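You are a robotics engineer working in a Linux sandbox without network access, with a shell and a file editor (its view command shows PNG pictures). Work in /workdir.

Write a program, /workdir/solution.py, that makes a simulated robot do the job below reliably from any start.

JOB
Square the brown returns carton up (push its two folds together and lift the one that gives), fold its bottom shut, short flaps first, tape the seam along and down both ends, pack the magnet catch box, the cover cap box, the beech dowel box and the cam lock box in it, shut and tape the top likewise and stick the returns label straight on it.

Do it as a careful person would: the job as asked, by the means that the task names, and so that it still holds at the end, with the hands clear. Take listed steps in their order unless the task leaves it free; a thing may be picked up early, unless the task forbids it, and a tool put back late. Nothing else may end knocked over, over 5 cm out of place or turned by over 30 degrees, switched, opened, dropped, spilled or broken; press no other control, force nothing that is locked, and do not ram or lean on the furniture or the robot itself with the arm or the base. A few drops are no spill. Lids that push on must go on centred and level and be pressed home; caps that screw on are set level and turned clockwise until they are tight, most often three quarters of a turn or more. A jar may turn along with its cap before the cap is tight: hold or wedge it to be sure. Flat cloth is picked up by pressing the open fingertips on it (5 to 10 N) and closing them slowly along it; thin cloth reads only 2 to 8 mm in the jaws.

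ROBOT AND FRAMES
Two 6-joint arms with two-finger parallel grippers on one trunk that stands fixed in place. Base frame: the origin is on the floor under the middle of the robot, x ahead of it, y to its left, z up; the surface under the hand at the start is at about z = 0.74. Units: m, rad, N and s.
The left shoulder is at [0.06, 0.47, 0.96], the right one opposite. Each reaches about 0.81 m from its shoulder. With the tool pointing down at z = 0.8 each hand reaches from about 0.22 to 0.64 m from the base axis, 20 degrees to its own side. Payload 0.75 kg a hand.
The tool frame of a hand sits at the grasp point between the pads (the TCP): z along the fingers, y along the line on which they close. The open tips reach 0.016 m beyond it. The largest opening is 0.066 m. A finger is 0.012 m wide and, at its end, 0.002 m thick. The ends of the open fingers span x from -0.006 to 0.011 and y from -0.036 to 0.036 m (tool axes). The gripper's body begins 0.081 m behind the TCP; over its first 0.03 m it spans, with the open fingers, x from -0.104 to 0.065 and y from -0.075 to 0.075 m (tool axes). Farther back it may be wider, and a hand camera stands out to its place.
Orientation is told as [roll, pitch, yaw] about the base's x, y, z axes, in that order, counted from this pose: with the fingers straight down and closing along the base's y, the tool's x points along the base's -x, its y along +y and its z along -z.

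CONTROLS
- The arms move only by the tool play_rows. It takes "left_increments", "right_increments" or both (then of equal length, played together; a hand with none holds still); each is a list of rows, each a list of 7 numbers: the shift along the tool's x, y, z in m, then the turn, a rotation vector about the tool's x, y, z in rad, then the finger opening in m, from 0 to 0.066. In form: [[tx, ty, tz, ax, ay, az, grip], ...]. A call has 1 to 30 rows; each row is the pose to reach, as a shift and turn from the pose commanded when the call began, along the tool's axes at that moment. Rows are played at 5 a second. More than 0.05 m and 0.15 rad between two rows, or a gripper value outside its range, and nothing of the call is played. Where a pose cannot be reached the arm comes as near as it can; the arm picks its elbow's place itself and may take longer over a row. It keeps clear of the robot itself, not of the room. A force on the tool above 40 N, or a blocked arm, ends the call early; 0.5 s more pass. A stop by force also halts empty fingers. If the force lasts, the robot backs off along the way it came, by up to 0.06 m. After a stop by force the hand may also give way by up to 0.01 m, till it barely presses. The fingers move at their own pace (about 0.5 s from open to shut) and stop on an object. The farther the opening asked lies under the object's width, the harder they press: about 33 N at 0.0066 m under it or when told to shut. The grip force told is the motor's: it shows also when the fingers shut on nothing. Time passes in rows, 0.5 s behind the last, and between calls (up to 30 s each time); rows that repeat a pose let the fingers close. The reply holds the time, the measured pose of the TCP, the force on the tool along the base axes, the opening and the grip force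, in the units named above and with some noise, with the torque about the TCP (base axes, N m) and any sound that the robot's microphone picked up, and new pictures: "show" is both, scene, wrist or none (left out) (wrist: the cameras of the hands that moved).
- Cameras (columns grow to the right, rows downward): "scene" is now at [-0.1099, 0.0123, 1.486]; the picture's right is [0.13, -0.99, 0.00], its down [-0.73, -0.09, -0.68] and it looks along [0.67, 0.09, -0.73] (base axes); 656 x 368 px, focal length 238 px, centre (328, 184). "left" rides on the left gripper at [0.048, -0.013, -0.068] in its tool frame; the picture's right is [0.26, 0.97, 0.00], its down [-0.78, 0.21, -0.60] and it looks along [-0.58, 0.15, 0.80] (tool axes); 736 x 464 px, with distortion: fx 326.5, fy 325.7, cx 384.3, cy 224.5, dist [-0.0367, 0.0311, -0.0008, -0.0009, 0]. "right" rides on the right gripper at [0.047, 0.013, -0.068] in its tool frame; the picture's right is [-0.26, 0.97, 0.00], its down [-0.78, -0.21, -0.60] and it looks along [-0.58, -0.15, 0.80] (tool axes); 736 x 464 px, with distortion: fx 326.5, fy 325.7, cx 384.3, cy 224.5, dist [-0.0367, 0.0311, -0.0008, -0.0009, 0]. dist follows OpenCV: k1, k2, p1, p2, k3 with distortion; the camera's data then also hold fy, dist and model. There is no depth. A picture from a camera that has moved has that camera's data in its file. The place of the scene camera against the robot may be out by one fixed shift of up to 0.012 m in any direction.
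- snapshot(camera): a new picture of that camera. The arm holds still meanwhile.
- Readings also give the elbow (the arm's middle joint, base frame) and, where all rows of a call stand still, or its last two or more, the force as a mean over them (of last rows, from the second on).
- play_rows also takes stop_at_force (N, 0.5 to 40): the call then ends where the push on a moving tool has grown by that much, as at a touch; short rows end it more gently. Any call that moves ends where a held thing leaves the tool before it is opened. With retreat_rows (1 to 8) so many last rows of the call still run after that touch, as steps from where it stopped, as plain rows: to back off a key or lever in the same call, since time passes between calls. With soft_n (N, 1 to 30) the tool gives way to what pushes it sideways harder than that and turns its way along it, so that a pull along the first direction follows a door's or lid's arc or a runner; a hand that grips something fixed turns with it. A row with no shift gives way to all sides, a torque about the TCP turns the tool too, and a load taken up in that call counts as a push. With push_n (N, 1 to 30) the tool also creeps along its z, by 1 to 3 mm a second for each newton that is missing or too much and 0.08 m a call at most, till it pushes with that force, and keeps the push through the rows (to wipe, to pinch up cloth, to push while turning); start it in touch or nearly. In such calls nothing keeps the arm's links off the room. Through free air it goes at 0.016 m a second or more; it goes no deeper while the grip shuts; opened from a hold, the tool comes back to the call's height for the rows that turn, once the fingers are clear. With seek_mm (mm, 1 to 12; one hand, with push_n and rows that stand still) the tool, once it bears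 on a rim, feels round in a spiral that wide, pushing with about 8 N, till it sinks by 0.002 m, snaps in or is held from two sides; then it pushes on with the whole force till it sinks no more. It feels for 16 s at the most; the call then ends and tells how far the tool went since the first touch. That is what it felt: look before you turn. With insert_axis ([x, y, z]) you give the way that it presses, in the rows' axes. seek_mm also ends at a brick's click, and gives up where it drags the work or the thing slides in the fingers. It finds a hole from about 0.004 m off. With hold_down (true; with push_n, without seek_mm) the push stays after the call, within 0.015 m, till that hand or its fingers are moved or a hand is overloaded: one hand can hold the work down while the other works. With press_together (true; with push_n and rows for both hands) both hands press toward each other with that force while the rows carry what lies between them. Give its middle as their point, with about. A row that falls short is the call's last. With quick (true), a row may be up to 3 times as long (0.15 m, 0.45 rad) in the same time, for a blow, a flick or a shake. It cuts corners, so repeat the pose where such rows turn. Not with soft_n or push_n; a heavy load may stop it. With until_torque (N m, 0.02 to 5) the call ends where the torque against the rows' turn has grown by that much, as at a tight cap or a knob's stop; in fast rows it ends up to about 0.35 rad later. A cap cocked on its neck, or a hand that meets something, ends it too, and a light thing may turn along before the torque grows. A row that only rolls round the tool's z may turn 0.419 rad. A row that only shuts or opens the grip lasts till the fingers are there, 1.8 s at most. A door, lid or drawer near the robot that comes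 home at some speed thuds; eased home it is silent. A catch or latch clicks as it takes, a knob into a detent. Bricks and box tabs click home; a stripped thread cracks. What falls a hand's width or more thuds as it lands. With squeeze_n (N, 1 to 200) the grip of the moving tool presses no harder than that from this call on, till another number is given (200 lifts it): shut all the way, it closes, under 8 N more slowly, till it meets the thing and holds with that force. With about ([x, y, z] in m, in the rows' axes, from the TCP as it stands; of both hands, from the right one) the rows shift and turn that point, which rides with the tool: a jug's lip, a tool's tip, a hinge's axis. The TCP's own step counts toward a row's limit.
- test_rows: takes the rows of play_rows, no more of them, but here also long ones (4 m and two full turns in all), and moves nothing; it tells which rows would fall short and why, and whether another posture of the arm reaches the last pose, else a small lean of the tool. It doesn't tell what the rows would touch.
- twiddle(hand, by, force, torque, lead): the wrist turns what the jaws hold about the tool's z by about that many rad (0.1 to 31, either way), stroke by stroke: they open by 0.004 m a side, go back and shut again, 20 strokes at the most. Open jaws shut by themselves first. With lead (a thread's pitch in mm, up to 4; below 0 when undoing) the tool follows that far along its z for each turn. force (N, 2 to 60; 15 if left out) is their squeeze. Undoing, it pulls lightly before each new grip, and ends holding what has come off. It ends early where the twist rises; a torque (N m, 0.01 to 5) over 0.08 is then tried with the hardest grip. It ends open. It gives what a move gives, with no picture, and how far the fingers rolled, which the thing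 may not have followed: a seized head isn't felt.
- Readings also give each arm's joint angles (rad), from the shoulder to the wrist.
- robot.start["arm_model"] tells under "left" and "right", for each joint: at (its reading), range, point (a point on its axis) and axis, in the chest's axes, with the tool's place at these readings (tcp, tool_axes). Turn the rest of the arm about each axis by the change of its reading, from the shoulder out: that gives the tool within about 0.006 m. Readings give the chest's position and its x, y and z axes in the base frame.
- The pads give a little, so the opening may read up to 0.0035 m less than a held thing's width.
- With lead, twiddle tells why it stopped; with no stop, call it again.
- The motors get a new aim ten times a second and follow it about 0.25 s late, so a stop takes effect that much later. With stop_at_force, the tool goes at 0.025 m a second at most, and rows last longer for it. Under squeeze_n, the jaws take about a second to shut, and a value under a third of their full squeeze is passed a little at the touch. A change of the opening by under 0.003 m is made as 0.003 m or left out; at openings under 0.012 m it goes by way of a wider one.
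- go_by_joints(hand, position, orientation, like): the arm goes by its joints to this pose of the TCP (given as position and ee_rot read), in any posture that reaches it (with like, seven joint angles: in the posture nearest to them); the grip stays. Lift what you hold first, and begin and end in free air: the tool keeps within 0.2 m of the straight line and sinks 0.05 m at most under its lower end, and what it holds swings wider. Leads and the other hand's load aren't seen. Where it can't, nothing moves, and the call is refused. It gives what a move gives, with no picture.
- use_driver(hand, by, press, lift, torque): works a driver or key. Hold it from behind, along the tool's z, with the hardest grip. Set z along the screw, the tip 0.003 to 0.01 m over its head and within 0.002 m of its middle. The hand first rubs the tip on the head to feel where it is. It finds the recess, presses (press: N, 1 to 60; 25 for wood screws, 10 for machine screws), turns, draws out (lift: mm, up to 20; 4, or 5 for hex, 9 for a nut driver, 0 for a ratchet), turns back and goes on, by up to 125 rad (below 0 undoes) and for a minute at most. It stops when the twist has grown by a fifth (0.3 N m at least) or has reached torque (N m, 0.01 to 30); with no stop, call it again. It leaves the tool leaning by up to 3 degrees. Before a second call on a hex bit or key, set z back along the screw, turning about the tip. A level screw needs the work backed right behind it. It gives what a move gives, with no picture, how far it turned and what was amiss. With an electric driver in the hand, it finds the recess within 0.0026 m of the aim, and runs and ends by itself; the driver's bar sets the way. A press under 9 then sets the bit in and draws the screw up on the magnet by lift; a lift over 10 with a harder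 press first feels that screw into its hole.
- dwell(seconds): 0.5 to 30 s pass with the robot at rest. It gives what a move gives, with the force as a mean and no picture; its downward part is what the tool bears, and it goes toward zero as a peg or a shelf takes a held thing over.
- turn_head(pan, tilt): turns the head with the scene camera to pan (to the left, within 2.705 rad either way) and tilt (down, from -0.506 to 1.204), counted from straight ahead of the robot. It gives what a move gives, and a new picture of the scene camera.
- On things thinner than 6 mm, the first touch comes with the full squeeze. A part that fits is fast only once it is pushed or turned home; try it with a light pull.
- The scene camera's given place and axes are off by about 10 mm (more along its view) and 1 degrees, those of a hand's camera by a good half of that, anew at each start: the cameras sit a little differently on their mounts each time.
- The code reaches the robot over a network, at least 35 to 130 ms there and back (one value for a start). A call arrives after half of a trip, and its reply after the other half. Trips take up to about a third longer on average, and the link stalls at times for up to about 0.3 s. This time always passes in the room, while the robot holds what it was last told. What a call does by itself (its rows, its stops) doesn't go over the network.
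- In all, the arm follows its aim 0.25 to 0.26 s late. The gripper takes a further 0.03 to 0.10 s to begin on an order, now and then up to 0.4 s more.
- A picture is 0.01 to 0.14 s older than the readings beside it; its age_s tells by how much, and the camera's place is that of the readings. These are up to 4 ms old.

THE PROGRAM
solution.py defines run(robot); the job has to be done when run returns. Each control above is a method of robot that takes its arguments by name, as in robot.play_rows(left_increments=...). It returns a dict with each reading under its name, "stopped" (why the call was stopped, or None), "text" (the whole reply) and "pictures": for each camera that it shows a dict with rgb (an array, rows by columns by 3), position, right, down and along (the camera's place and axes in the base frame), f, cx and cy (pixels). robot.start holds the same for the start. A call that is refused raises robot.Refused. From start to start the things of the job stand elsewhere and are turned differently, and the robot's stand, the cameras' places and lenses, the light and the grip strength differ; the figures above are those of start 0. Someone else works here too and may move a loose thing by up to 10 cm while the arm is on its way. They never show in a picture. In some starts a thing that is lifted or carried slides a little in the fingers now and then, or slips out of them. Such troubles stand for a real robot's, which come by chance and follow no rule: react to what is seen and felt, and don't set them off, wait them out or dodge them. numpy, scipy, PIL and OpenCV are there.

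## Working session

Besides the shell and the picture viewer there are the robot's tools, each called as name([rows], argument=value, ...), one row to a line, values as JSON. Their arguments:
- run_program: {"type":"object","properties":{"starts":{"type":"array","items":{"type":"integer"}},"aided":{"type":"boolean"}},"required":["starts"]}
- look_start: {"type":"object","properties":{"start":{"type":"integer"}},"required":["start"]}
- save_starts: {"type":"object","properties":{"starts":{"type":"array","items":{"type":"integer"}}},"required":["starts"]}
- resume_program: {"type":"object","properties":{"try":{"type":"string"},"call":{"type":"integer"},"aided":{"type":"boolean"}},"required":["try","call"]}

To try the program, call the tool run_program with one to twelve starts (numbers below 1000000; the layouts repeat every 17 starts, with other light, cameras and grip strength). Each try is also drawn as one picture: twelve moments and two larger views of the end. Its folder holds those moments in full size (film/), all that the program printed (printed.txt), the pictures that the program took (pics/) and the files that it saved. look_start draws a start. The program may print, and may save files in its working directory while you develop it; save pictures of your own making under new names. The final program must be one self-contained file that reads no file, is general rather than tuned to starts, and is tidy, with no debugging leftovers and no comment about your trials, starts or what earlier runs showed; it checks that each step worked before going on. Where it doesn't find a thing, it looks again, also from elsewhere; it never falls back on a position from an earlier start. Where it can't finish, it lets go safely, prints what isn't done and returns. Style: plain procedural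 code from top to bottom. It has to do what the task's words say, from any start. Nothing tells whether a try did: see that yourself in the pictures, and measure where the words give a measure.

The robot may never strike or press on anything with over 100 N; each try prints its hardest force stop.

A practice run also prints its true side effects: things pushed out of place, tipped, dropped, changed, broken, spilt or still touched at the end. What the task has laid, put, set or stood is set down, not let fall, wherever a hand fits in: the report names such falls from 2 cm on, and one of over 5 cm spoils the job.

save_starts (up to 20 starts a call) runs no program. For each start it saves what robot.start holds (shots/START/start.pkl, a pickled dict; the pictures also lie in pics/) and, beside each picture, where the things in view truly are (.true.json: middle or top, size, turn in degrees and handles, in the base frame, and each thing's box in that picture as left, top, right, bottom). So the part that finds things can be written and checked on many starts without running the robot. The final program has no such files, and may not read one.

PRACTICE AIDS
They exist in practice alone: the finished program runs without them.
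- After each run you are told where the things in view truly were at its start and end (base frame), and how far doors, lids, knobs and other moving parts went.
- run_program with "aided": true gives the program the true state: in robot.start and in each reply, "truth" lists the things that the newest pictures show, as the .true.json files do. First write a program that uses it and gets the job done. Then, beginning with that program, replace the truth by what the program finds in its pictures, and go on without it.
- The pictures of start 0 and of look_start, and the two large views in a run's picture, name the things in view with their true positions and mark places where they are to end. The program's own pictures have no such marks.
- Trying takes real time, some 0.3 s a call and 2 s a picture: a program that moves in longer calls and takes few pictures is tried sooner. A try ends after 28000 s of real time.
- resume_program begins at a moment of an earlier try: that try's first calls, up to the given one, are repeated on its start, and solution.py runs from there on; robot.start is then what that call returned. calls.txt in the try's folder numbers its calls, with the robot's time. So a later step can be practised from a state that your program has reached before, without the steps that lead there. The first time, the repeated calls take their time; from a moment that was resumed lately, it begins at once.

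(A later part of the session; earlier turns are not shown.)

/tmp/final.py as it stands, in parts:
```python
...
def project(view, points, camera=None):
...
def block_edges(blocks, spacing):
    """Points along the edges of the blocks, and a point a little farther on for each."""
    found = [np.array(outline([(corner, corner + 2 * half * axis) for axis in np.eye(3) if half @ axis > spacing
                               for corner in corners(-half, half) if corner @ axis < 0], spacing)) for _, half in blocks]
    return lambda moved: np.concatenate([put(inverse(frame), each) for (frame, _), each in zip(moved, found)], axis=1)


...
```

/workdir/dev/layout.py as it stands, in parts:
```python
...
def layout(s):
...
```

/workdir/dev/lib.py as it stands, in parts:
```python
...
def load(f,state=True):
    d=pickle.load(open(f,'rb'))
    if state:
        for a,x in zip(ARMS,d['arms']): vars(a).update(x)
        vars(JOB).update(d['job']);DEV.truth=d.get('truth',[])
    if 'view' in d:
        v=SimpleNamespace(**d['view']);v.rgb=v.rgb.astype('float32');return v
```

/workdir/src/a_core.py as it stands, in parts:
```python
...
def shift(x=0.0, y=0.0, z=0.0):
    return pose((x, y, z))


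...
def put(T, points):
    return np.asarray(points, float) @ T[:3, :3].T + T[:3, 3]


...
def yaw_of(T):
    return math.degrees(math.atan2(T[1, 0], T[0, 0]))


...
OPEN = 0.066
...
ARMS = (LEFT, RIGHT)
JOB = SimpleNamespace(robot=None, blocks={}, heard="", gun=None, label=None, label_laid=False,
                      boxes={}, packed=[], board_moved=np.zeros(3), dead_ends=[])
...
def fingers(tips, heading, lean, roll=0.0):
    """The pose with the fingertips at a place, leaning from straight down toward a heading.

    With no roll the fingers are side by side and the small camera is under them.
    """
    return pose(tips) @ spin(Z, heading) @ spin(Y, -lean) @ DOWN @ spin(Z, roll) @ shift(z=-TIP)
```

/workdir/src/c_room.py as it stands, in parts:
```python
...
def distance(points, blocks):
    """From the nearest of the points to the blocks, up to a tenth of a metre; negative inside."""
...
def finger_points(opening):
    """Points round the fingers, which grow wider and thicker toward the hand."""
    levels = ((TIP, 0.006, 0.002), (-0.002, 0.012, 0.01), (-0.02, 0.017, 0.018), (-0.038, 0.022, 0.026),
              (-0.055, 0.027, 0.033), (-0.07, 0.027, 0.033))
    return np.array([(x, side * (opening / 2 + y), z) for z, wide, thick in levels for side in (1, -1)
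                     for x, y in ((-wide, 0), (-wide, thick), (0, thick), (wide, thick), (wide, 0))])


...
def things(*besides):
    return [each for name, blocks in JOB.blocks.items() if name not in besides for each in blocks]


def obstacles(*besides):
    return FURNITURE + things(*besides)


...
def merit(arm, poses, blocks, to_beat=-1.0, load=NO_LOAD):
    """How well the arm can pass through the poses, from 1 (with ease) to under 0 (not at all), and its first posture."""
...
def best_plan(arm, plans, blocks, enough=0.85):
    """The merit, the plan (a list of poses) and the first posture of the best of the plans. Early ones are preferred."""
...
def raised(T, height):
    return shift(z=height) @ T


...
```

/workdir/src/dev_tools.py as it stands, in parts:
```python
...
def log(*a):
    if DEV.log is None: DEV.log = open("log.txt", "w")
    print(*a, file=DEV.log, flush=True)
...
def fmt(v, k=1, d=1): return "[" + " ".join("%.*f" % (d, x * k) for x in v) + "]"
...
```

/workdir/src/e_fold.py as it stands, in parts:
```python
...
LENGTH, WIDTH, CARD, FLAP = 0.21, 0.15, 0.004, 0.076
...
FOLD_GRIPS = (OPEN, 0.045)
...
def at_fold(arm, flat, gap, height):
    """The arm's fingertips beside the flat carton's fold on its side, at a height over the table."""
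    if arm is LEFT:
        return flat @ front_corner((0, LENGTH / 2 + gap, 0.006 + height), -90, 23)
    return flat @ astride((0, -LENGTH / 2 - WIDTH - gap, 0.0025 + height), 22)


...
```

```bash
cd /workdir; cat src/d_find.py; cat src/h_pack.py
```

```text
# ---------------------------------------------------------------- fitting outlines

def drops(image, pixels, normals, reach, least):
    """For each pixel the way along its normal to the best drop of the image within reach, near ones preferred."""
    step = max(0.5, reach / 24)
    ways = np.arange(-reach - 3 * step, reach + 3.5 * step, step)
    profile = sample(image, pixels[:, None] + normals[:, None] * ways[:, None])
    drop = np.nan_to_num(profile[:, :-4] - profile[:, 4:])
    before, here, after, ways = drop[:, :-2], drop[:, 1:-1], drop[:, 2:], ways[3:-3]
    worth = np.where((here >= before) & (here > after) & (here > least), here / (1 + (1.5 * ways / reach) ** 2), 0)
    best = np.arange(len(pixels)), worth.argmax(axis=1)
    peak = 0.5 * (after - before)[best] / np.maximum((2 * here - before - after)[best], 1e-6)
    return np.where(worth[best] > 0, ways[best[1]] + step * peak, np.nan)


def fit_outline(view, image, outline_at, sizes, reaches, least, sides_at=None):
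    """Fits the unknowns of an outline to where the image drops. Gives them and the share of the outline that fits.

    sides_at may tell for each point on which side the outside lies, or with 0 that it does not show.
    """
    x, share = np.zeros(len(sizes)), 0.0
    for reach in reaches:
        points, ahead = outline_at(x)
        sides = sides_at(x) if sides_at else np.ones(len(points))
        pixels = project(view, points)
        normals = normals_at(pixels, project(view, ahead)) * sides[:, None]
        shown = np.flatnonzero((sides != 0) & np.isfinite(sample(image, pixels)))
        ways = drops(image, pixels[shown], normals[shown], reach, least)
        good, ways = shown[np.isfinite(ways)], ways[np.isfinite(ways)]
        if len(good) < 12:
            return x, 0.0

        def misfit(unknowns):
            return np.sum((project(view, outline_at(unknowns)[0][good]) - pixels[good]) * normals[good], axis=1) - ways

        x = solve(misfit, sizes, reach / 5, guess=x)[0]
        share = np.sum(np.abs(misfit(x)) < 0.4 * reach) / len(shown)
    return x, share


def first_hit(origin, rays, blocks):
    """How far along each ray the first of the blocks lies, in lengths of the ray."""
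    nearest = np.full(len(rays), np.inf)
    for frame, half in blocks:
        start, along = put(frame, origin), rays @ frame[:3, :3].T + 1e-12
        ends = (np.stack([-half, half])[:, None] - start) / along
        enter, leave = ends.min(axis=0).max(axis=1), ends.max(axis=0).min(axis=1)
        nearest = np.where((enter < leave) & (leave > 0), np.minimum(nearest, enter), nearest)
    return nearest


def block_edges(blocks, spacing):
    """Points along the edges of the blocks, and a point a little farther on for each."""
    found = [np.array(outline([(corner, corner + 2 * half * axis) for axis in np.eye(3) if half @ axis > spacing
                               for corner in corners(-half, half) if corner @ axis < 0], spacing)) for _, half in blocks]
    return lambda moved: np.concatenate([put(inverse(frame), each) for (frame, _), each in zip(moved, found)], axis=1)


def silhouette_sides(view, points, ahead, blocks, hiding):
    """For points on the edges of blocks, on which side the camera sees past all of them, or 0."""
    eye = view.camera[:3, 3]
    aside = np.cross(ahead - points, points - eye)
    aside *= 0.0004 / np.linalg.norm(aside, axis=1, keepdims=True)
    left, right = (np.isinf(first_hit(eye, points + way * aside - eye, blocks)) for way in (1, -1))
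    return (1.0 * right - left) * (first_hit(eye, points - eye, hiding) > 1)


def robot_blocks():
    """What of the robot may hide things from the scene camera."""
    return [PLATFORM] + [each for arm in ARMS for each in arm_blocks(arm) + [
        block(arm.pose, (-0.02, -arm.width / 2 - 0.02, -0.08), (0.02, arm.width / 2 + 0.02, TIP))]]


def rectangle(low, high, z=0.0):
    ring = [(low[0], low[1], z), (high[0], low[1], z), (high[0], high[1], z), (low[0], high[1], z)]
    return list(zip(ring, ring[1:] + ring[:1]))


def cylinder(middle, radius, half):
    return np.array([middle + put(spin(Z, turn), (radius, 0, z)) for turn in range(0, 360, 15) for z in (-half, half)])


def rounded_box(low, high, radius):
    ball = [radius * unit(way) for way in corners((-1, -1, -1), (1, 1, 1), 4)]
    return np.concatenate([corner + ball for corner in corners(np.add(low, radius), np.subtract(high, radius))])


def silhouette(view, frame, body):
    """The outline, as the camera sees it, of a convex body whose corners are given in a frame."""
    ring = body[cv2.convexHull(project(view, put(frame, body)).astype(np.float32), clockwise=True, returnPoints=False)[:, 0]]
    return [pair for pair in zip(ring, np.roll(ring, -1, axis=0)) if np.linalg.norm(pair[1] - pair[0]) > 0.001]


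def fit_rigid(view, image, frame, segments, sizes, reach, least):
    """Fits the pose of a frame that carries an outline, looking so far for it. Gives the pose and the share that fits."""
    points, ahead = outline(segments, 0.003)
    first = reach * view.lens[0, 0] / np.linalg.norm(put(frame, points.mean(axis=0)) - view.camera[:3, 3])
    x, share = fit_outline(view, image, lambda x: put(frame @ nudge(x), np.array([points, ahead])), np.array(sizes),
                           np.geomspace(max(first, 3), 3, 5), least)
    return frame @ nudge(x), share


def spot(view, parts, centre, half, height, step, yaws, count=1):
    """The scores and poses of the best matches of a level pattern. Each part is an image and a test for its area."""
    tops = [from_above(view, image.astype(np.float32), centre, (half, half), height, step) for image, _ in parts]
    grid, places = np.stack(np.meshgrid(*[np.arange(-60, 61) * step] * 2, indexing="ij"), -1), tops[0][1]
    scores = []
    for yaw in yaws:
        areas = [inside(*np.moveaxis(grid @ spin(Z, yaw)[:2, :2], -1, 0)).astype(np.float32) for _, inside in parts]
        scores.append(np.prod([np.maximum(cv2.filter2D(np.nan_to_num(top), -1, area / area.sum(), borderType=cv2.BORDER_CONSTANT), 0)
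                               for (top, _), area in zip(tops, areas)], axis=0))
    scores, found = np.array(scores), []
    for _ in range(count):
        turn, *place = np.unravel_index(scores.argmax(), scores.shape)
        found.append((scores.max() ** (1 / len(parts)), pose(places[tuple(place)]) @ spin(Z, yaws[turn])))
        scores[:, np.linalg.norm(places - places[tuple(place)], axis=-1) < 0.042] = 0
    return found


def within(half, outer=None):
    """The test for a rectangle about the origin, or for the band between it and a margin outside it."""
    def test(u, v):
        beyond = np.maximum(np.abs(u) - half[0], np.abs(v) - half[1])
        return beyond < 0 if outer is None else (beyond > 0) & (beyond < outer)
    return test


def look_at(arm, target, distance_off, attempt=0):
    """Looks down at a target between the open fingers, from another side at each attempt. Gives the view, or None."""
    bearing = math.degrees(math.atan2(*(target - arm.shoulder)[1::-1]))
    slants = [(8, 0), (24, 55), (24, -55), (34, 0), (16, 110), (16, -110), (20, 0)]
    views = [[aiming(arm, target - distance_off * (spin(Z, bearing + side) @ spin(Y, 90 - slant))[:3, 0], target, bearing + turn)]
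             for slant, side in np.roll(slants, -attempt, axis=0) for turn in (180 + 0.6 * side, 0.6 * side)]
    score, plan, posture = best_plan(arm, views, obstacles(), 0.4)
    if score <= 0:
        return None
    arm.grip = OPEN
    swing(arm, plan[0], posture)
    return look(arm)


def find(arm, what, spot_in, sight_in, middle, last=None):
    """Finds a thing exactly with a hand camera: where the scene camera suggests, where it last was, or anywhere."""
    for attempt in range(3):
        places = [put(rough, middle) for rough in spot_in(look(), (0.42, 0.0), 0.75) + [last] if rough is not None]
        for place in places + [vec(0.45, aside * arm.side, TABLE) for aside in (0.25, 0.55)] * (attempt > 0):
            view = look_at(arm, place, 0.3 + 0.04 * attempt, attempt)
            for rough in spot_in(view, place[:2], 0.25) if view else []:
                thing = sight_in(view, rough)
                if thing is not None:
                    return thing
        park(arm)
    raise Trouble(f"the {what} is not to be seen")


def close_in(arm, thing, hold, sight, stops):
    """Takes the hand to its hold on a thing by way of stops, at each of which it finds the thing anew.

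    The hold and the stops are given in the thing's frame. Gives the thing's pose.
    """
    for stop in stops:
        move(arm, thing @ stop, speed=0.08)
        thing = sight(look(arm), thing)
        if thing is None:
            raise Lost("a thing is no longer where it was seen")
    move(arm, thing @ stops[-1], thing @ hold, speed=0.05)
    settle(arm)
    return thing


def empty_hand(arm):
    arm.holds, arm.point, arm.load, arm.held = None, np.zeros(3), NO_LOAD, np.zeros((0, 3))


def either(found, otherwise):
    return otherwise if found is None else found


# ---------------------------------------------------------------- packing

# A box's frame lies under its middle, with x along its length. On its top is a white sticker with a coloured count.
BOX, STICKER, BOARD = vec(0.072, 0.048, 0.036), vec(0.0284, 0.0151), vec(0.2, 0.19, 0.009)
BOX_LOW, BOX_HIGH = BOX * (-0.5, -0.5, 0), BOX * (0.5, 0.5, 1)
BOX_GRIP = fingers((0, 0, BOX[2] - 0.012), 0, 18)
BOX_INKS = {"magnet catch box": (0.8, -0.33, -0.47), "cover cap box": (-0.7, 0.0, 0.7),
            "beech dowel box": (-0.5, 0.8, -0.3), "cam lock box": (0.6, 0.2, -0.8)}
FLOOR = 0.007

# The boxes lie two by two about the carton's middle, where the short flaps can swing down past them.
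SLOTS = [(-1, -1), (1, -1), (-1, 1), (1, 1)]


def spot_board(view):
    """The pose of the board under the boxes, or None."""
    blue = hue(view) < 0.2
    parts = [(~blue, within(BOARD / 2 - 0.003)), (blue, within(BOARD / 2 + 0.004, 0.016)), (~blue, within(BOARD / 2 - 0.02, 0.017))]
    (score, board), = spot(view, parts, (0.45, 0.22), 0.3, TABLE + BOARD[2], 0.004, range(-90, 90, 3))
    log("    board %.2f" % score, fmt(board[:2, 3], 1, 3), round(yaw_of(board)), (true("returns board") or {}).get("centre"), (true("returns board") or {}).get("yaw"))  #D
    return board if score > 0.8 else None


def board_blocks(board):
    return [block(board, (-0.1, -0.1, -BOARD[2]), (0.1, 0.1, 0))]


def note_board(board):
    JOB.board, JOB.blocks["board"] = board, board_blocks(board)


def find_board():
    for _ in range(3):
        view = look()
        board = spot_board(view)
        if board is not None:
            note_board(board)
            sight_board(view)
            return view
        park(LEFT, RIGHT)
    raise Trouble("the board with the boxes is not to be seen")


def sight_board(view):
    """Fits the board's outline, and notes its pose where that fits well."""
    fits = [fit_rigid(view, hue(view), JOB.board @ spin(Z, turn), rectangle(-BOARD[:2] / 2, BOARD[:2] / 2),
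                      (0.02, 0.02, 0.002, 0.003, 0.003, 0.1), 0.02, 0.15) for turn in (0, 90)]
    board, share = max(fits, key=lambda each: each[1])
    log("    board fit %.2f" % share, fmt(board[:3, 3], 1, 3), round(yaw_of(board)))  #D
    if share > 0.6:
        note_board(on_table(*board[:2, 3], yaw_of(board)) @ shift(z=BOARD[2]))


def board_edges():
    """Frames amid the board's edges, just over the table, with x toward its middle."""
    return [JOB.board @ spin(Z, turn) @ shift(-BOARD[:2].mean() / 2, 0, 0.007 - BOARD[2]) for turn in range(0, 360, 90)]


def plan_board_shove(edge, length):
    return plan_shove([edge], length, (15, 8, 22, 0, -8, -16), "board", *BOX_INKS)


def shove_board(edge, length):
    def check_stayed():
        find_board()
        if apart(JOB.board, before) > 0.024:
            raise Lost("the board has been moved")

    before = JOB.board
    shove(plan_board_shove(edge, length), check_stayed, "board")
    find_board()
    JOB.board_moved = JOB.board_moved + (JOB.board - before)[:3, 3]
    log("   board shoved", fmt(length * edge[:2, 0], 1000, 0), fmt((JOB.board - before)[:2, 3], 1000, 0))  #D
    if len(JOB.packed) < len(BOX_INKS):
        survey_boxes([name for name in BOX_INKS if name not in JOB.packed], JOB.board[:3, 3])
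        park(LEFT)


def imagine_board(moved):
    """Notes the board and the boxes on it as they would stand after a move."""
    note_board(moved @ JOB.board)
    for name in set(JOB.boxes) & set(JOB.blocks):
        note_box(name, moved @ JOB.boxes[name])


def note_box(name, box):
    JOB.boxes[name], JOB.blocks[name] = box, [block(box, BOX_LOW, BOX_HIGH)]


def sight_box(view, box, sizes=(0.01, 0.01, 0.005, 0.004, 0.004, 0.2), reach=0.007, least=0.6):
    """Fits the sticker of a box. Gives the box's pose, or None."""
    top, share = fit_rigid(view, -hue(view), box @ shift(z=BOX[2]), rectangle(-STICKER, STICKER), sizes, reach, 0.1)
    log("    box", fmt(twist_of(inverse(box) @ top @ shift(z=-BOX[2])), 1000), "%.2f" % share)  #D
    return top @ shift(z=-BOX[2]) if share > least else None


def ink_of(view, box):
    """The colour of the count on a box's sticker, against that of the name, which is black and takes more ink."""
    reach = STICKER * (0.8, 0.78)
    pixels = project(view, put(box, corners((*-reach, BOX[2]), (*reach, BOX[2]), 40)[::40])).reshape(40, 40, 2)
    colours = np.stack([np.nan_to_num(sample(view.rgb[..., k], pixels)) for k in range(3)], axis=-1)
    taken = np.percentile(colours, 80, axis=(0, 1)) - colours
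    lines = [(half * (half.max(axis=-1, keepdims=True) > 15)).sum(axis=(0, 1)) + 1 for half in (taken[:, :19], taken[:, 21:])]
    count, name = sorted(lines, key=sum)
    log("     lines", count.round(), name.round())  #D
    return unit(name / name.sum() - count / count.sum() + 1e-9)


def boxes_in(view, centre, height):
    """The boxes that show with their tops at about a height."""
    tone = hue(view)
    parts = [((tone > 0.12) & (tone < 0.62), within(STICKER)), (tone > 0.7, within(STICKER + 0.001, 0.006))]
    boxes = [sight_box(view, top @ shift(z=-BOX[2]), (0.01, 0.01, 0.008, 0.03, 0.03, 0.2), 0.004, 0.8)
             for score, top in spot(view, parts, centre, 0.22, height, 0.002, range(-90, 90, 6), 6) if score > 0.6]
    return [box for box in boxes if box is not None]


def apart(A, B):
    return np.linalg.norm((A - B)[:2, 3])


def in_carton(box):
    return "carton" in JOB.blocks and np.all(np.abs(put(inverse(JOB.stand), box[:3, 3])[:2]) < (LENGTH / 2, WIDTH / 2))


def survey_boxes(wanted, place):
    """Finds the boxes that are not yet packed, at least the wanted ones, and tells them apart by print and last place."""
    names, seen = [name for name in BOX_INKS if name not in JOB.packed], []
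    for attempt in range(7):
        centre = (place, JOB.board[:3, 3])[attempt % 2][:2]
        view = look_at(LEFT, vec(*centre, TABLE + 0.04), 0.36, attempt)
        if view is None:
            continue
        sight_board(view)
        for box in boxes_in(view, centre, TABLE + BOX[2] + 0.008):
            log("    ink", fmt(ink_of(view, box), 1, 2), fmt(box[:3, 3], 1, 3))  #D
            same = [inks for other, inks in seen if apart(box, other) < 0.03]
            if not in_carton(box):
                seen = [each for each in seen if apart(box, each[0]) >= 0.03] + [(box, sum(same, [ink_of(view, box)]))]
        fits = [[np.mean(inks, axis=0) @ unit(BOX_INKS[name]) + (name in JOB.boxes and apart(box, JOB.boxes[name]) < 0.012)
                 for box, inks in seen] for name in names]
        found = {names[row]: seen[column][0] for row, column in zip(*linear_sum_assignment(fits, maximize=True))}
        if len(found) == len(names) or (attempt > 2 and all(name in found for name in wanted)):
            for name, box in found.items():
                note_box(name, box)
            return
    raise Trouble("a box is not to be seen")


def way_into(stand, slot, tilt):
    """A box's poses from above the flaps to against a long wall, and down along it.

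    It pushes the carton a little way, so that it is sure to lie against the wall: the two rows only just fit.
    """
    along, across = slot
    x, tilt = 0.033 * along, -along * tilt
    stops = [(0, 0.015, 0.195, 25), (0, 0.024, 0.11, 15), (0.3 * x, 0.028, 0.058, tilt), (x, 0.032, 0.054, tilt),
             (x, 0.046, 0.054, tilt), (x, 0.0455, 0.03, tilt), (x, 0.0455, FLOOR + 0.002, tilt)]
    return [stand @ shift(x, across * y, z) @ spin(Y, tilted) @ spin(Z, 90 * across) for x, y, z, tilted in stops]


def plan_packing(stand, slot, hold=BOX_GRIP):
    return best_plan(LEFT, [[box @ hold for box in way_into(stand, slot, tilt)] for tilt in (8, 6, 11, 4)], FURNITURE)


def box_in_hand(hold):
    """The tool's pose in the frame of the box that it holds."""
    view = look(LEFT)
    if abs(LEFT.width - BOX[1]) > 0.005:
        raise Lost("the box is not between the fingers")
    tool = view.camera @ inverse(eye_in_tool(LEFT))
    box = sight_box(view, tool @ inverse(hold), (0.01, 0.002, 0.005, 0.02, 0.15, 0.03))
    return hold if box is None else inverse(box) @ tool


def spread_carton(stand):
    """The blocks of the carton as it stands for packing."""
    return carton_blocks(carton_at(stand, UPRIGHT), 0, np.array([(SPREAD, SPREAD, 0, 0), (90, 90, 90, 90)]))


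def plan_picking(name, stand):
    """The way down to a box from well clear of the carton. Where room is short, the fingers may come a little askew."""
    away = unit((JOB.boxes[name] - stand)[:3, 3] * (1, 1, 0))
    near = np.clip((0.28 - apart(JOB.boxes[name], stand)) / 0.08, 0, 1)
    stops = [pose(near * (out * away + up * Z) + height * Z)
             for out, up, height in ((0.05, 0.08, 0.07), (0.02, 0.04, 0.07), (0, 0, 0.07), (0, 0, 0.03), (0, 0, 0))]
    plans = [[stop @ JOB.boxes[name] @ spin(Z, turn + twist) @ BOX_GRIP for stop in stops]
             for twist in (0, 5, -5, 9, -9) for turn in (0, 180)]
    return best_plan(LEFT, plans, obstacles("carton") + spread_carton(stand), 0.4)


def pick_box(name, just_seen):
    """Glare may hide the sticker from close by; a box that was just seen twice in one place is then taken there."""
    score, plan, posture = plan_picking(name, JOB.stand)
    log("   picking", name, round(score, 2))  #D
    if score <= 0:
        raise Trouble(f"the left arm finds no way to the {name}")
    LEFT.grip, JOB.picking = OPEN, (plan, posture)
    swing(LEFT, plan[0], posture)
    move(LEFT, plan[1])
    *stops, hold = (inverse(JOB.boxes[name]) @ T for T in plan[2:])
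    close_in(LEFT, JOB.boxes[name], hold, lambda view, box: either(sight_box(view, box), box if just_seen else None), stops)
    set_grip(LEFT, 0.0, squeeze_n=18)
    del JOB.blocks[name]
    LEFT.holds, LEFT.held, LEFT.load = name, put(inverse(BOX_GRIP), corners(BOX_LOW, BOX_HIGH)), (0.08, np.zeros(3))
    move(LEFT, raised(LEFT.goal, 0.06))
    hold = box_in_hand(BOX_GRIP)
    move(LEFT, *plan[1::-1])
    return hold


def put_box_back():
    """Sets the held box down where it was taken from."""
    plan, posture = JOB.picking
    swing(LEFT, plan[0], posture)
    move(LEFT, *plan[1:], speed=0.06)
    set_grip(LEFT, OPEN)
    empty_hand(LEFT)
    move(LEFT, *plan[-2::-1])


def come_over(slot):
    """Brings the held box over the carton, and makes sure that the carton is still under it. Gives the way in."""
    see_carton()
    for _ in range(3):
        score, plan, posture = plan_packing(JOB.stand, slot)
        log("   packing", round(score, 2))  #D
        if score <= 0:
            break
        swing(LEFT, plan[0], posture)
        if see_carton() < 0.006:
            return plan
    raise Trouble("the left arm finds no way into the carton")


def put_box(slot, hold):
    """Lowers the held box into its slot."""
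    plan = come_over(slot)
    boxes = [T @ inverse(BOX_GRIP) for T in plan]
    move(LEFT, plan[1], boxes[2] @ hold, speed=0.08)
    if miss(LEFT)[2] > 0.009:
        move(LEFT, *plan[1::-1])
        raise Trouble("something is in a box's way into the carton")
    for farther in (0.0, 0.005, 0.01):
        hold, wall = box_in_hand(hold), pose(farther * slot[1] * JOB.stand[:3, 1])
        move(LEFT, boxes[3] @ hold, speed=0.04)
        settle(LEFT)
        move(LEFT, wall @ boxes[4] @ hold, speed=0.02)
        move(LEFT, *[wall @ boxes[5] @ hold] * 2, speed=0.03)
        if (LEFT.pose @ inverse(box_in_hand(hold)) - boxes[5])[2, 3] < 0.007:
            break
        move(LEFT, boxes[3] @ hold, speed=0.04)
    else:
        move(LEFT, *plan[2::-1])
        raise Trouble("a box does not go down into the carton")
    move(LEFT, wall @ boxes[6] @ hold, speed=0.03)
    set_grip(LEFT, BOX[1] + 0.004)
    JOB.packed.append(LEFT.holds)
    empty_hand(LEFT)
    move(LEFT, wall @ boxes[5] @ hold, plan[3], speed=0.05)
    move(LEFT, *plan[2::-1])


def pack_box(name, slot):
    steady = False
    for _ in range(6):
        try:
            return put_box(slot, pick_box(name, steady))
        except Lost as why:
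            log("   LOST", why)  #D
            before = JOB.boxes[name][:3, 3]
            place = LEFT.pose[:3, 3] if LEFT.holds else before
            if LEFT.holds and in_carton(LEFT.pose) and place[2] < TABLE + LONG_WALL + FLAP:
                JOB.packed.append(name)
                empty_hand(LEFT)
                return move(LEFT, *plan_packing(JOB.stand, slot)[1][2::-1])
            empty_hand(LEFT)
            survey_boxes([name], place)
            steady = np.linalg.norm(JOB.boxes[name][:3, 3] - before) < 0.005
    raise Trouble(f"the {name} cannot be held")


def plan_closing_up(stand, side, farther=0.0):
    """The merit, plan, posture and arm for open fingers to push the two boxes at one end toward the middle."""
    end = stand @ spin(Z, 90 - 90 * side)
    stops = ((0.066, 0.2), (0.066, 0.12), (0.069, 0.052), (0.075, 0.036), (0.0595 - farther, 0.036))
    plans = [[end @ fingers((x, 0, z), 0, *stance) for x, z in stops] for stance in ((25, 0), (22, 180))]
    return max(((*best_plan(arm, plans, FURNITURE), arm) for arm in ARMS), key=lambda each: each[0])


def room_to_close_up(view, side):
    """By how much the stickers of the two boxes at one end lie farther from the middle than they should."""
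    along, gaps = np.arange(-0.012, 0.07, 0.0005), np.arange(-0.01, 0.012, 0.00025)
    places = [[(side * x, y, FLOOR + BOX[2] - 0.002) for y in np.r_[-0.056:-0.015:0.005, 0.016:0.03:0.002]] for x in along]
    tone = sample(hue(view), project(view, put(JOB.stand, places))).mean(axis=1)
    inward = STICKER[1] - np.abs(along - BOX[1] / 2 - gaps[:, None])
    white, brown = np.clip(inward / 0.002, 0, 1) * (inward < 0.009), np.clip(np.minimum(-inward, inward + 0.0075) / 0.002, 0, 1)
    contrast = brown @ tone / brown.sum(axis=1) - white @ tone / white.sum(axis=1)
    log("    closing gap %d %.1f %.2f" % (side, 1000 * gaps[contrast.argmax()], contrast.max()))  #D
    return gaps[contrast.argmax()] if contrast.max() > 0.1 else 0.0


def push_boxes(side, farther):
    score, plan, posture, arm = plan_closing_up(JOB.stand, side, farther)
    log("   closing up", arm.name, round(score, 2))  #D
    if score <= 0:
        raise Trouble("the arms find no way into the carton")
    park(RIGHT if arm is LEFT else LEFT)
    arm.grip = OPEN
    swing(arm, plan[0], posture)
    check_carton_stayed()
    move(arm, *plan[1:3], speed=0.08)
    settle(arm)
    move(arm, *plan[3:], plan[-1], speed=0.02)
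    move(arm, *plan[2::-1], speed=0.1)
    park(arm)


def close_up_boxes():
    """Pushes the boxes together amid the carton, so that the short flaps can swing down past them.

    Each push is measured, and corrects the next one from that end. The first goes farthest, as it moves only two boxes.
    """
    farther, side = {1: 0.0, -1: 0.0}, 1
    see_carton()
    for count in range(6):
        push_boxes(side, farther[side])
        see_carton()
        view = look()
        gaps = {end: room_to_close_up(view, end) for end in farther}
        if count and abs(gaps[1] - gaps[-1]) < 0.0032 and max(gaps.values()) < 0.0016:
            return
        farther[side] = np.clip(farther[side] + gaps[side] + (0.0005 if count else 0.002), -0.006, 0.006)
        side = max(gaps, key=gaps.get) if count else -1
```

```bash
cd /workdir; cat dev/dry.py; cat dev/fake.py; cat dev/lib.py; for s in 121 123 141 147; do echo == $s; grep -E "PLACE|flat \[|places" runs/090_start$s/log.txt | head -14 | cut -c1-130; done
```

```text
exec(open('/workdir/dev/layout.py').read())
exec(open('/workdir/dev/fake.py').read())
import io
verbose='-v' in sys.argv
for s in [int(a) for a in sys.argv[1:] if a!='-v']:
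    t=layout(s);JOB.packed=[];JOB.label_laid=False;JOB.board_moved=np.zeros(3);JOB.gun_home=JOB.gun;JOB.heard='';b=t['returns board'];JOB.board=on_table(*b['centre'][:2],b['yaw'])@shift(z=0.009)
    for a in ARMS: a.grip=a.width=OPEN
    JOB.robot=SimpleNamespace(dwell=lambda **k:None)
    JOB.blocks.pop('carton',None)
    DEV.log=open('/workdir/dev/dry_%d.txt'%s,'w');CLOCK[0]=0;t0=time.time();res='ok'
    for step,what in STEPS[1:]:
        step=globals()[step.__name__]
        log('==',what,'t=%.0f cpu %.0f'%(CLOCK[0],time.time()-t0))
        try: step()
        except (Trouble,AssertionError) as e:
            res='FAIL %s: %s'%(what,e);log(res);break
    print(s,res,'t=%.0f cpu %.0f'%(CLOCK[0],time.time()-t0),flush=True)
"""A kinematic stand-in for the robot: arms go where they are aimed."""
import time
CLOCK=[0.0]
def fake_send(arms,tracks,**o):
    CLOCK[0]+=0.2*len(tracks[0])+0.6
    for a,t in zip(arms,tracks): a.sent=t[-1]; a.q=a.aim; a.pose=tool_at(a,a.q); a.width=a.grip
send=fake_send
def go_by_joints(arm,q): pass
def peek(*a): pass
def take(r): pass
def look(arm=None): return None
JOB.robot=SimpleNamespace(dwell=lambda **k:None)
def see_carton(loose=1,others=()): note_carton(JOB.stand,JOB.roll); return 0.0
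def see_gun_in_hand(*a,**k): return True
def room_to_close_up(v,s): return 0.0
def wrist_torque(): return 0.6
def label_slip(v): return np.eye(4)
_ct=cut_tape
def cut_tape():
    CUT[0]=True;_ct();CUT[0]=False
CUT=[False]
def see_flat(near=None): return JOB.flat if near is None else near
_drag=drag_flat
def drag_flat(flat,goal): _drag(flat,goal); JOB.flat=goal
def sight_gun(view,gun,*a,**k): return gun
def sight_box(view,box,*a,**k): return box
def sight_label(view,l,*a,**k): return l
def box_in_hand(hold): return hold
def heard(s): return s=="rip" or CUT[0]
def survey_boxes(names,place):
    if names: assert look_at_ok(LEFT,vec(*place[:2],TABLE+0.04),0.36),'no survey view'
def look_at_ok(arm,target,d):
    global look
    look=lambda arm=None:1
    r=look_at(arm,target,d)
    look=lambda arm=None:None
    return r
def find_label(): assert look_at_ok(RIGHT,JOB.label[:3,3],0.3),'no label view'
def find_gun():
    assert look_at_ok(RIGHT,put(JOB.gun,GUN_MIDDLE-0.04*X),0.3),'no gun view'
def look_round():
    survey_boxes(['x'],JOB.board[:2,3]);park(LEFT);find_label();find_gun();park(RIGHT)
def feel(*legs): pass
_bt=between_tips
def between_tips(poses):
    v=_bt(poses)
    return v*(1-0.05*(v[2]<-0.045))
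def find_board(): return SimpleNamespace(rgb=np.tile(vec(50,70,120).astype('float32'),(368,656,1)),camera=load('/workdir/runs/074_start3/v023s_look_round.pkl',False).camera,lens=np.array([[238,0,328],[0,238,184],[0,0,1.]]),distortion=np.zeros(5))
_sh=shove
def shove(planned,check,what):
    _sh(planned,check,what)
    if what=='board': imagine_board(pose((planned[1][2]-planned[1][1])[:3,3])@pose(-0.013*unit((planned[1][2]-planned[1][1])[:3,3])))
def tape_runs():
    JOB.heard='rip rip'; return not CUT[0]
"""exec this to get the program's functions offline"""
import glob,pickle,sys
exec(''.join(open(f).read() for f in sorted(glob.glob('/workdir/src/?_*.py')))+open('/workdir/src/dev_tools.py').read())
DEV.log=sys.stdout
def load(f,state=True):
    d=pickle.load(open(f,'rb'))
    if state:
        for a,x in zip(ARMS,d['arms']): vars(a).update(x)
        vars(JOB).update(d['job']);DEV.truth=d.get('truth',[])
    if 'view' in d:
        v=SimpleNamespace(**d['view']);v.rgb=v.rgb.astype('float32');return v
== 121
   PLACE pack the carton 0.28 (0.365 -0.010 133)
    flat [0.433 -0.003] 2.3 misfit 1.2 ERR [2.5 0.8]
   PLACE get at the carton's folds 0.32 (0.433 -0.023 2)
   places draw the flat carton clear 0.86
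    flat [0.432 -0.003] 2.4 misfit 0.9 ERR [2.3 1.0]
    flat [0.432 -0.006] 2.5 misfit 1.0 ERR [2.8 0.6]
   PLACE open the carton 0.11 aside [-23 66] 0.50
   PLACE open the carton 0.50 (0.384 -0.044 98)
   places get at the carton's folds 0.81
    flat [0.432 -0.006] 2.5 misfit 1.0 ERR [3.0 0.6]
   PLACE turn the carton 0.49 (0.385 -0.060 100)
   places turn the carton 0.49
   PLACE shut the carton 0.50 (0.380 -0.050 135)
   places slide the carton 1.0
== 123
   PLACE pack the carton 0.43 (0.335 -0.030 133)
    flat [0.452 -0.044] -0.1 misfit 0.6 ERR [-2.5 3.0]
   PLACE get at the carton's folds 0.50 (0.452 -0.084 -7)
   places draw the flat carton clear 0.51
    flat [0.452 -0.044] -0.0 misfit 0.7 ERR [-2.8 3.2]
    flat [0.450 -0.047] -0.4 misfit 0.4 ERR [-2.7 3.2]
   PLACE get at the carton's folds 0.49 (0.450 -0.087 -7)
   places draw the flat carton clear 0.49
    flat [0.450 -0.047] -0.3 misfit 0.7 ERR [-3.3 3.4]
    flat [0.448 -0.047] 0.1 misfit 0.7 ERR [-3.0 2.9]
   PLACE get at the carton's folds 0.50 (0.448 -0.087 -7)
   places draw the flat carton clear 0.5
    flat [0.448 -0.047] 0.2 misfit 0.4 ERR [-3.2 3.2]
    flat [0.447 -0.048] 0.4 misfit 0.6 ERR [-2.9 3.0]
== 141
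   PLACE pack the carton 0.37 (0.365 -0.010 133)
    flat [0.366 -0.011] 27.3 misfit 0.5 ERR [-14.7 33.7]
   PLACE get at the carton's folds 0.50 (0.351 -0.071 13)
   places draw the flat carton clear 0.74
    flat [0.366 -0.012] 27.3 misfit 1.5 ERR [1.8 3.5]
    flat [0.358 -0.037] 23.1 misfit 0.9 ERR [1.5 3.5]
   PLACE get at the carton's folds 0.50 (0.358 -0.037 9)
   places draw the flat carton clear 0.81
    flat [0.358 -0.037] 23.0 misfit 1.8 ERR [1.3 3.3]
    flat [0.361 -0.034] 16.2 misfit 1.0 ERR [1.7 3.5]
   PLACE get at the carton's folds 0.50 (0.361 -0.034 9)
   places draw the flat carton clear 1.0
    flat [0.360 -0.034] 16.3 misfit 2.1 ERR [1.0 3.6]
    flat [0.361 -0.033] 14.5 misfit 1.1 ERR [1.3 3.4]
== 147
   PLACE pack the carton 0.03 (0.365 -0.010 133)
    flat [0.391 -0.024] -1.9 misfit 0.9 ERR [-6.3 4.0]
   PLACE get at the carton's folds 0.45 (0.421 -0.064 -9)
   places draw the flat carton clear 0.95
    flat [0.391 -0.024] -2.0 misfit 1.2 ERR [-5.9 3.8]
    flat [0.405 -0.043] -5.7 misfit 0.8 ERR [-5.8 3.9]
   PLACE open the carton 0.03 (0.376 -0.115 88)
   places get at the carton's folds 0.25
    flat [0.404 -0.042] -5.7 misfit 1.1 ERR [-6.0 4.1]
   PLACE turn the carton 0.46 (0.355 -0.120 93)
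   PLACE turn the carton 0.46 (0.355 -0.120 93)
   PLACE turn the carton 0.46 (0.355 -0.120 93)
   PLACE turn the carton 0.46 (0.355 -0.120 93)
```

```bash
cd /workdir; cat dev/layout.py; cat > dev/q1.py <<'E'
exec(open('/workdir/dev/layout.py').read())
import time
def nip(arm, along, lean, roll):
    return fingers((along, -WIDTH/2 + arm.side*((LENGTH+WIDTH)/2+0.007), 0.007), -90*arm.side, lean, roll)
for s in range(17):
    t=layout(s);JOB.blocks.pop('carton',None);flat=JOB.flat
    ways=[[at_fold(arm, flat, *stop) for stop in ((0.012, 0.08), (0.009, 0.03), (0.006, 0.003))] for arm in ARMS]
    room=[distance(np.concatenate([put(T, finger_points(grip)) for T in way]), things("carton")) for way, grip in zip(ways, FOLD_GRIPS)]
    m=[best_plan(arm,[way],obstacles("carton"))[0] for arm,way in zip(ARMS,ways)]
    print(s,'flat',fmt(flat[:2,3],1,3),round(yaw_of(flat)),'room',fmt(room,1000,0),'merit',fmt(m,1,2))
    if min(min(m),min(room)/0.015)<0.3:
        for arm in ARMS:
            out=[]
            for along in (-0.08,-0.04,0,0.04,0.08):
                best=(-9,)
                for lean in (12,0,-12):
                    for roll in (0,180):
                        T=flat@shift(y=arm.side*0.008)@nip(arm,along,lean,roll);w=[raised(T,0.07),T]
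                        r=distance(np.concatenate([put(T, finger_points(OPEN)) for T in w]), things("carton"))
                        mm=merit(arm,w,obstacles('carton'))[0]
                        best=max(best,(min(r/0.015,mm),lean,roll,round(r*1000)))
                out.append('%.2f:%.2f%s'%(along,best[0],best[1:]))
            print('    ',arm.name,*out)
E
OMP_NUM_THREADS=1 python3 dev/q1.py
```

```text
exec(open('/workdir/dev/lib.py').read())
exec(open('/workdir/dev/lay.py').read().split("if __name__")[0].replace('def T(','def TRUTH(').replace('def carton(','def carton_truth('))
EDGES={2:.275,4:.275,6:.285,14:.285,9:.26}
def layout(s):
    load('/workdir/runs/060_start3/ck_slide.pkl')
    t=TRUTH(s);DEV.truth=list(t.values());JOB.blocks={};true_things()
    L=t['returns label'];JOB.label=pose(L['centre'])@spin(Z,L['yaw']+90)
    JOB.blocks['feeder']=[block(JOB.label,FEEDER_LOW,FEEDER_HIGH), block(JOB.label, (*-LABEL, -0.01), (*LABEL, 0))];JOB.dead_ends=[]
    g=t.get('red tape gun') or {'centre':np.add(L['centre'],(-0.072,-0.15,-0.046)),'yaw':0}
    JOB.gun=pose(g['centre'])@spin(Z,g['yaw'])@shift(0.0343+0.1074,0.008-0.0624)
    note_gun(JOB.gun);JOB.packed=[];b=t['returns board'];JOB.board=on_table(*b['centre'][:2],b['yaw'])@shift(z=0.009)
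    c,yaw=carton_truth(t);JOB.flat=on_table(*c,yaw);JOB.edge=EDGES.get(s,0.227)
    JOB.board_home=None;JOB.blocks['card']=[block(np.eye(4),(JOB.edge+0.47,-0.35,0.0),(1.1,0.35,1.05))]
    JOB.skew,JOB.flaps=-1.5,np.zeros((2,4))
    JOB.boxes={n:on_table(*v['centre'][:2],v['yaw'])@shift(z=0.009) for n,v in t.items() if n.endswith(' box')}
    for a in ARMS:
        a.error=np.zeros(15);a.q=best_posture(a,[parked(a)])[1];a.pose=tool_at(a,a.q);rest_where_it_is(a);empty_hand(a)
    return t
0 flat [0.390 -0.040] 2 room [41 27] merit [0.56 1.00]
1 flat [0.459 0.054] 8 room [32 -29] merit [0.54 -0.09]
     left -0.08:1.00(12, 180, 44) -0.04:1.00(12, 180, 38) 0.00:1.00(12, 180, 38) 0.04:1.00(12, 180, 39) 0.08:1.00(12, 180, 38)
     right -0.08:-0.17(-12, 180, -3) -0.04:-0.40(-12, 180, -6) 0.00:-0.63(-12, 180, -10) 0.04:-0.71(-12, 180, -11) 0.08:-0.56(-12, 180, -8)
2 flat [0.430 -0.004] 2 room [4 22] merit [0.54 1.00]
     left -0.08:0.89(-12, 180, 13) -0.04:0.64(-12, 180, 10) 0.00:0.99(0, 180, 15) 0.04:0.98(0, 180, 24) 0.08:0.92(12, 180, 29)
     right -0.08:1.00(12, 180, 63) -0.04:1.00(12, 180, 23) 0.00:0.47(-12, 180, 7) 0.04:-1.26(0, 180, -19) 0.08:-1.78(-12, 180, -27)
3 flat [0.410 0.005] 0 room [26 20] merit [0.54 0.88]
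4 flat [0.455 -0.047] -1 room [13 -2] merit [0.54 -0.09]
     left -0.08:0.71(12, 0, 11) -0.04:1.00(12, 180, 24) 0.00:0.91(12, 180, 14) 0.04:0.65(12, 180, 24) 0.08:0.06(12, 180, 39)
     right -0.08:1.00(12, 180, 37) -0.04:0.49(-12, 180, 7) 0.00:-0.48(-12, 180, -7) 0.04:-1.39(-12, 180, -21) 0.08:-1.11(-12, 180, -17)
5 flat [0.365 -0.015] 27 room [100 -26] merit [0.53 -0.09]
     left -0.08:0.37(-12, 0, 100) -0.04:0.92(-12, 0, 100) 0.00:1.00(0, 0, 100) 0.04:1.00(12, 0, 100) 0.08:1.00(12, 0, 86)
     right -0.08:-0.30(-12, 180, -5) -0.04:-0.02(-12, 180, 0) 0.00:-0.39(-12, 180, -6) 0.04:-0.19(-12, 180, -3) 0.08:0.38(-12, 180, 6)
6 flat [0.405 -0.039] 28 room [73 -2] merit [1.00 -0.09]
     left -0.08:0.96(-12, 0, 100) -0.04:1.00(12, 0, 100) 0.00:1.00(12, 0, 74) 0.04:1.00(12, 0, 37) 0.08:0.21(0, 180, 3)
     right -0.08:1.00(0, 180, 30) -0.04:1.00(0, 180, 18) 0.00:1.00(0, 180, 21) 0.04:0.84(-12, 180, 35) 0.08:0.20(-12, 180, 33)
7 flat [0.410 0.055] 0 room [-0 20] merit [0.54 0.88]
     left -0.08:1.00(12, 180, 52) -0.04:1.00(12, 180, 18) 0.00:0.16(-12, 180, 2) 0.04:0.48(-12, 180, 7) 0.08:0.26(-12, 180, 4)
     right -0.08:1.00(12, 180, 61) -0.04:1.00(0, 180, 22) 0.00:0.54(-12, 180, 8) 0.04:-0.02(-12, 180, 0) 0.08:-0.02(-12, 180, 0)
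8 flat [0.401 -0.129] -6 room [25 58] merit [0.54 1.00]
9 flat [0.469 -0.050] -16 room [11 100] merit [0.48 1.00]
10 flat [0.464 0.055] 13 room [24 -2] merit [0.54 -0.09]
     left -0.08:1.00(12, 180, 49) -0.04:1.00(12, 180, 35) 0.00:1.00(12, 180, 22) 0.04:1.00(12, 180, 34) 0.08:1.00(12, 180, 22)
     right -0.08:1.00(-12, 180, 25) -0.04:1.00(-12, 180, 15) 0.00:0.85(-12, 180, 17) 0.04:0.55(0, 180, 20) 0.08:-0.11(12, 180, 22)
11 flat [0.397 -0.028] -2 room [4 22] merit [0.54 1.00]
     left -0.08:1.00(0, 180, 15) -0.04:0.47(-12, 180, 7) 0.00:1.00(0, 180, 15) 0.04:0.24(-12, 180, 4) 0.08:0.92(12, 180, 28)
     right -0.08:1.00(12, 180, 64) -0.04:1.00(0, 180, 33) 0.00:0.90(-12, 180, 14) 0.04:0.28(-12, 180, 4) 0.08:-0.43(-12, 180, -6)
12 flat [0.435 0.002] -7 room [30 7] merit [1.00 0.48]
13 flat [0.429 -0.068] 6 room [28 23] merit [0.54 0.76]
14 flat [0.440 -0.074] -19 room [21 100] merit [0.43 1.00]
15 flat [0.410 0.105] 0 room [33 20] merit [0.54 0.88]
16 flat [0.422 -0.034] 1 room [64 45] merit [1.00 1.00]
```

```bash
cd /workdir; python3 - <<'E'
import glob,re
for f in sorted(glob.glob('runs/0[6-9]*_start*/log.txt')):
    L=open(f).read().split('\n');out=[];last=None;goal=None
    for l in L:
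        m=re.match(r'\s+flat \[(\S+) (\S+)\] (\S+)',l)
        if m:
            cur=[float(x) for x in m.groups()]
            if goal and goal[1]>=1:
                out.append('ask(%d,%d,%d) got(%d,%d,%d)'%(*[round(k*(a-b)) for k,a,b in zip((1000,1000,1),goal[0],last)],*[round(k*(a-b)) for k,a,b in zip((1000,1000,1),cur,last)]));goal=None
            elif goal: goal[1]+=1
            last=cur
        m=re.search(r"PLACE get at.* \((\S+) (\S+) (\S+)\)",l)
        if m: goal=[[float(x) for x in m.groups()],0]
    if out: s=int(f.split('start')[1].split('/')[0]);print(f[5:8],s,'L%d'%(s%17),*out)
E
```

```text
074 3 L3 ask(45,0,-14) got(39,-1,-13) ask(30,0,-14) got(27,-1,-12)
076 3 L3 ask(-15,-40,0) got(-10,-28,0)
080 1 L1 ask(-14,-41,-8) got(1,-12,-3) ask(16,39,-14) got(17,36,-13)
080 10 L10 ask(-14,-40,-21) got(-6,-33,-15) ask(-14,0,-7) got(-14,0,-6)
082 107 L5 ask(-15,0,-14) got(-14,0,-12)
082 108 L6 ask(1,0,-7) got(-1,0,-6)
082 109 L7 ask(0,-21,0) got(4,-18,-1)
083 103 L1 ask(1,20,-22) got(7,10,-15) ask(0,20,-7) got(4,17,-7)
083 107 L5 ask(0,0,-21) got(-1,1,-15) ask(1,0,-7) got(-1,-1,-2)
083 109 L7 ask(0,-20,0) got(4,-17,-1)
083 112 L10 ask(15,39,0) got(15,36,0)
083 113 L11 ask(30,-40,-7) got(12,-20,-3)
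088 120 L1 ask(-44,0,-7) got(-38,-1,-6) ask(-14,-1,0) got(-10,-1,0)
088 121 L2 ask(1,-20,0) got(1,-2,0) ask(0,-60,0) got(0,0,0) ask(1,-60,0) got(1,-1,0)
088 123 L4 ask(0,-40,-7) got(-3,2,0) ask(-15,-60,0) got(0,-4,0) ask(0,-40,-7) got(0,0,0)
088 124 L5 ask(-15,-60,-14) got(-3,-24,-6) ask(-15,-40,-7) got(-1,-1,-1) ask(-15,-21,-8) got(-3,-2,1) ask(-14,-20,-7) got(0,0,0) ask(-15,-21,-7) got(-4,-3,1) ask(1,20,-14) got(0,17,-13)
088 125 L6 ask(-15,0,-7) got(-13,-1,-6)
088 134 L15 ask(-16,-20,0) got(-12,-20,0)
090 121 L2 ask(1,-20,0) got(0,-3,0)
090 123 L4 ask(0,-40,-7) got(-2,-3,0) ask(0,-40,-7) got(-2,0,0) ask(0,-40,-7) got(-1,-1,0) ask(0,0,-8) got(3,3,-3)
090 141 L5 ask(-15,-59,-14) got(-8,-25,-4) ask(0,0,-14) got(3,3,-7) ask(1,0,-7) got(1,1,-2) ask(0,0,-8) got(1,3,-1) ask(-15,-20,0) got(-18,-11,4) ask(1,0,-7) got(-1,1,-3)
090 143 L7 ask(1,-21,0) got(4,-21,-1)
090 146 L10 ask(-30,0,14) got(-29,3,14)
090 147 L11 ask(30,-40,-7) got(14,-19,-4)
```

```bash
cd /workdir; grep -n "FEEDER" src/i_label.py | head; ls runs/090_start123/*square_up* | head -5; ls runs/090_start121/*square_up* | head -3; cat dev/u1.py | head -30
```

```text
7:FEEDER_LOW, FEEDER_HIGH = vec(-0.034, -0.06, -LABEL_HEIGHT), vec(0.086, 0.06, 0)
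30:    JOB.blocks["feeder"] = [block(JOB.label, FEEDER_LOW, FEEDER_HIGH), block(JOB.label, (*-LABEL, -0.01), (*LABEL, 0))]
runs/090_start123/ck_square_up.pkl
runs/090_start123/v032s_square_up.pkl
runs/090_start123/v033s_square_up.pkl
runs/090_start123/v034s_square_up.pkl
runs/090_start123/v035s_square_up.pkl
runs/090_start121/ck_square_up.pkl
runs/090_start121/v030s_square_up.pkl
runs/090_start121/v031s_square_up.pkl
exec(open('/workdir/dev/lib.py').read())
ims=[]
for f in sys.argv[1:]:
    v=load(glob.glob(f)[0]);ims.append(cv2.resize(v.rgb.astype('uint8'),(512,322),interpolation=cv2.INTER_AREA))
n=3 if len(ims)>4 else 2
while len(ims)%n: ims.append(ims[0]*0)
cv2.imwrite('/workdir/dev/v.png',np.vstack([np.hstack(ims[k:k+n]) for k in range(0,len(ims),n)])[...,::-1])
```

```bash
cd /workdir; cat > dev/q2.py <<'E'
exec(open('/workdir/dev/lib.py').read())
ims=[]
for f in ('runs/090_start123/v032s*','runs/090_start121/v030s*','runs/090_start141/v0*s_square_up*','runs/090_start147/v0*s_square_up*'):
    v=load(sorted(glob.glob(f))[0]);im=v.rgb.astype('uint8')[110:330,170:560].copy()
    im=cv2.resize(im,None,fx=2,fy=2,interpolation=cv2.INTER_CUBIC)
    for name in ('feeder','board'):
        for fr,h in JOB.blocks[name]:
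            P,_=block_edges([(fr,h)],0.006)([(fr,h)])
            for p in project(v,P): cv2.circle(im,(int((p[0]-170)*2),int((p[1]-110)*2)),1,(0,255,0),-1)
    ims.append(im)
cv2.imwrite('dev/v.png',np.vstack([np.hstack(ims[:2]),np.hstack(ims[2:])])[...,::-1])
E
python3 dev/q2.py
```

```text
(no output)
```

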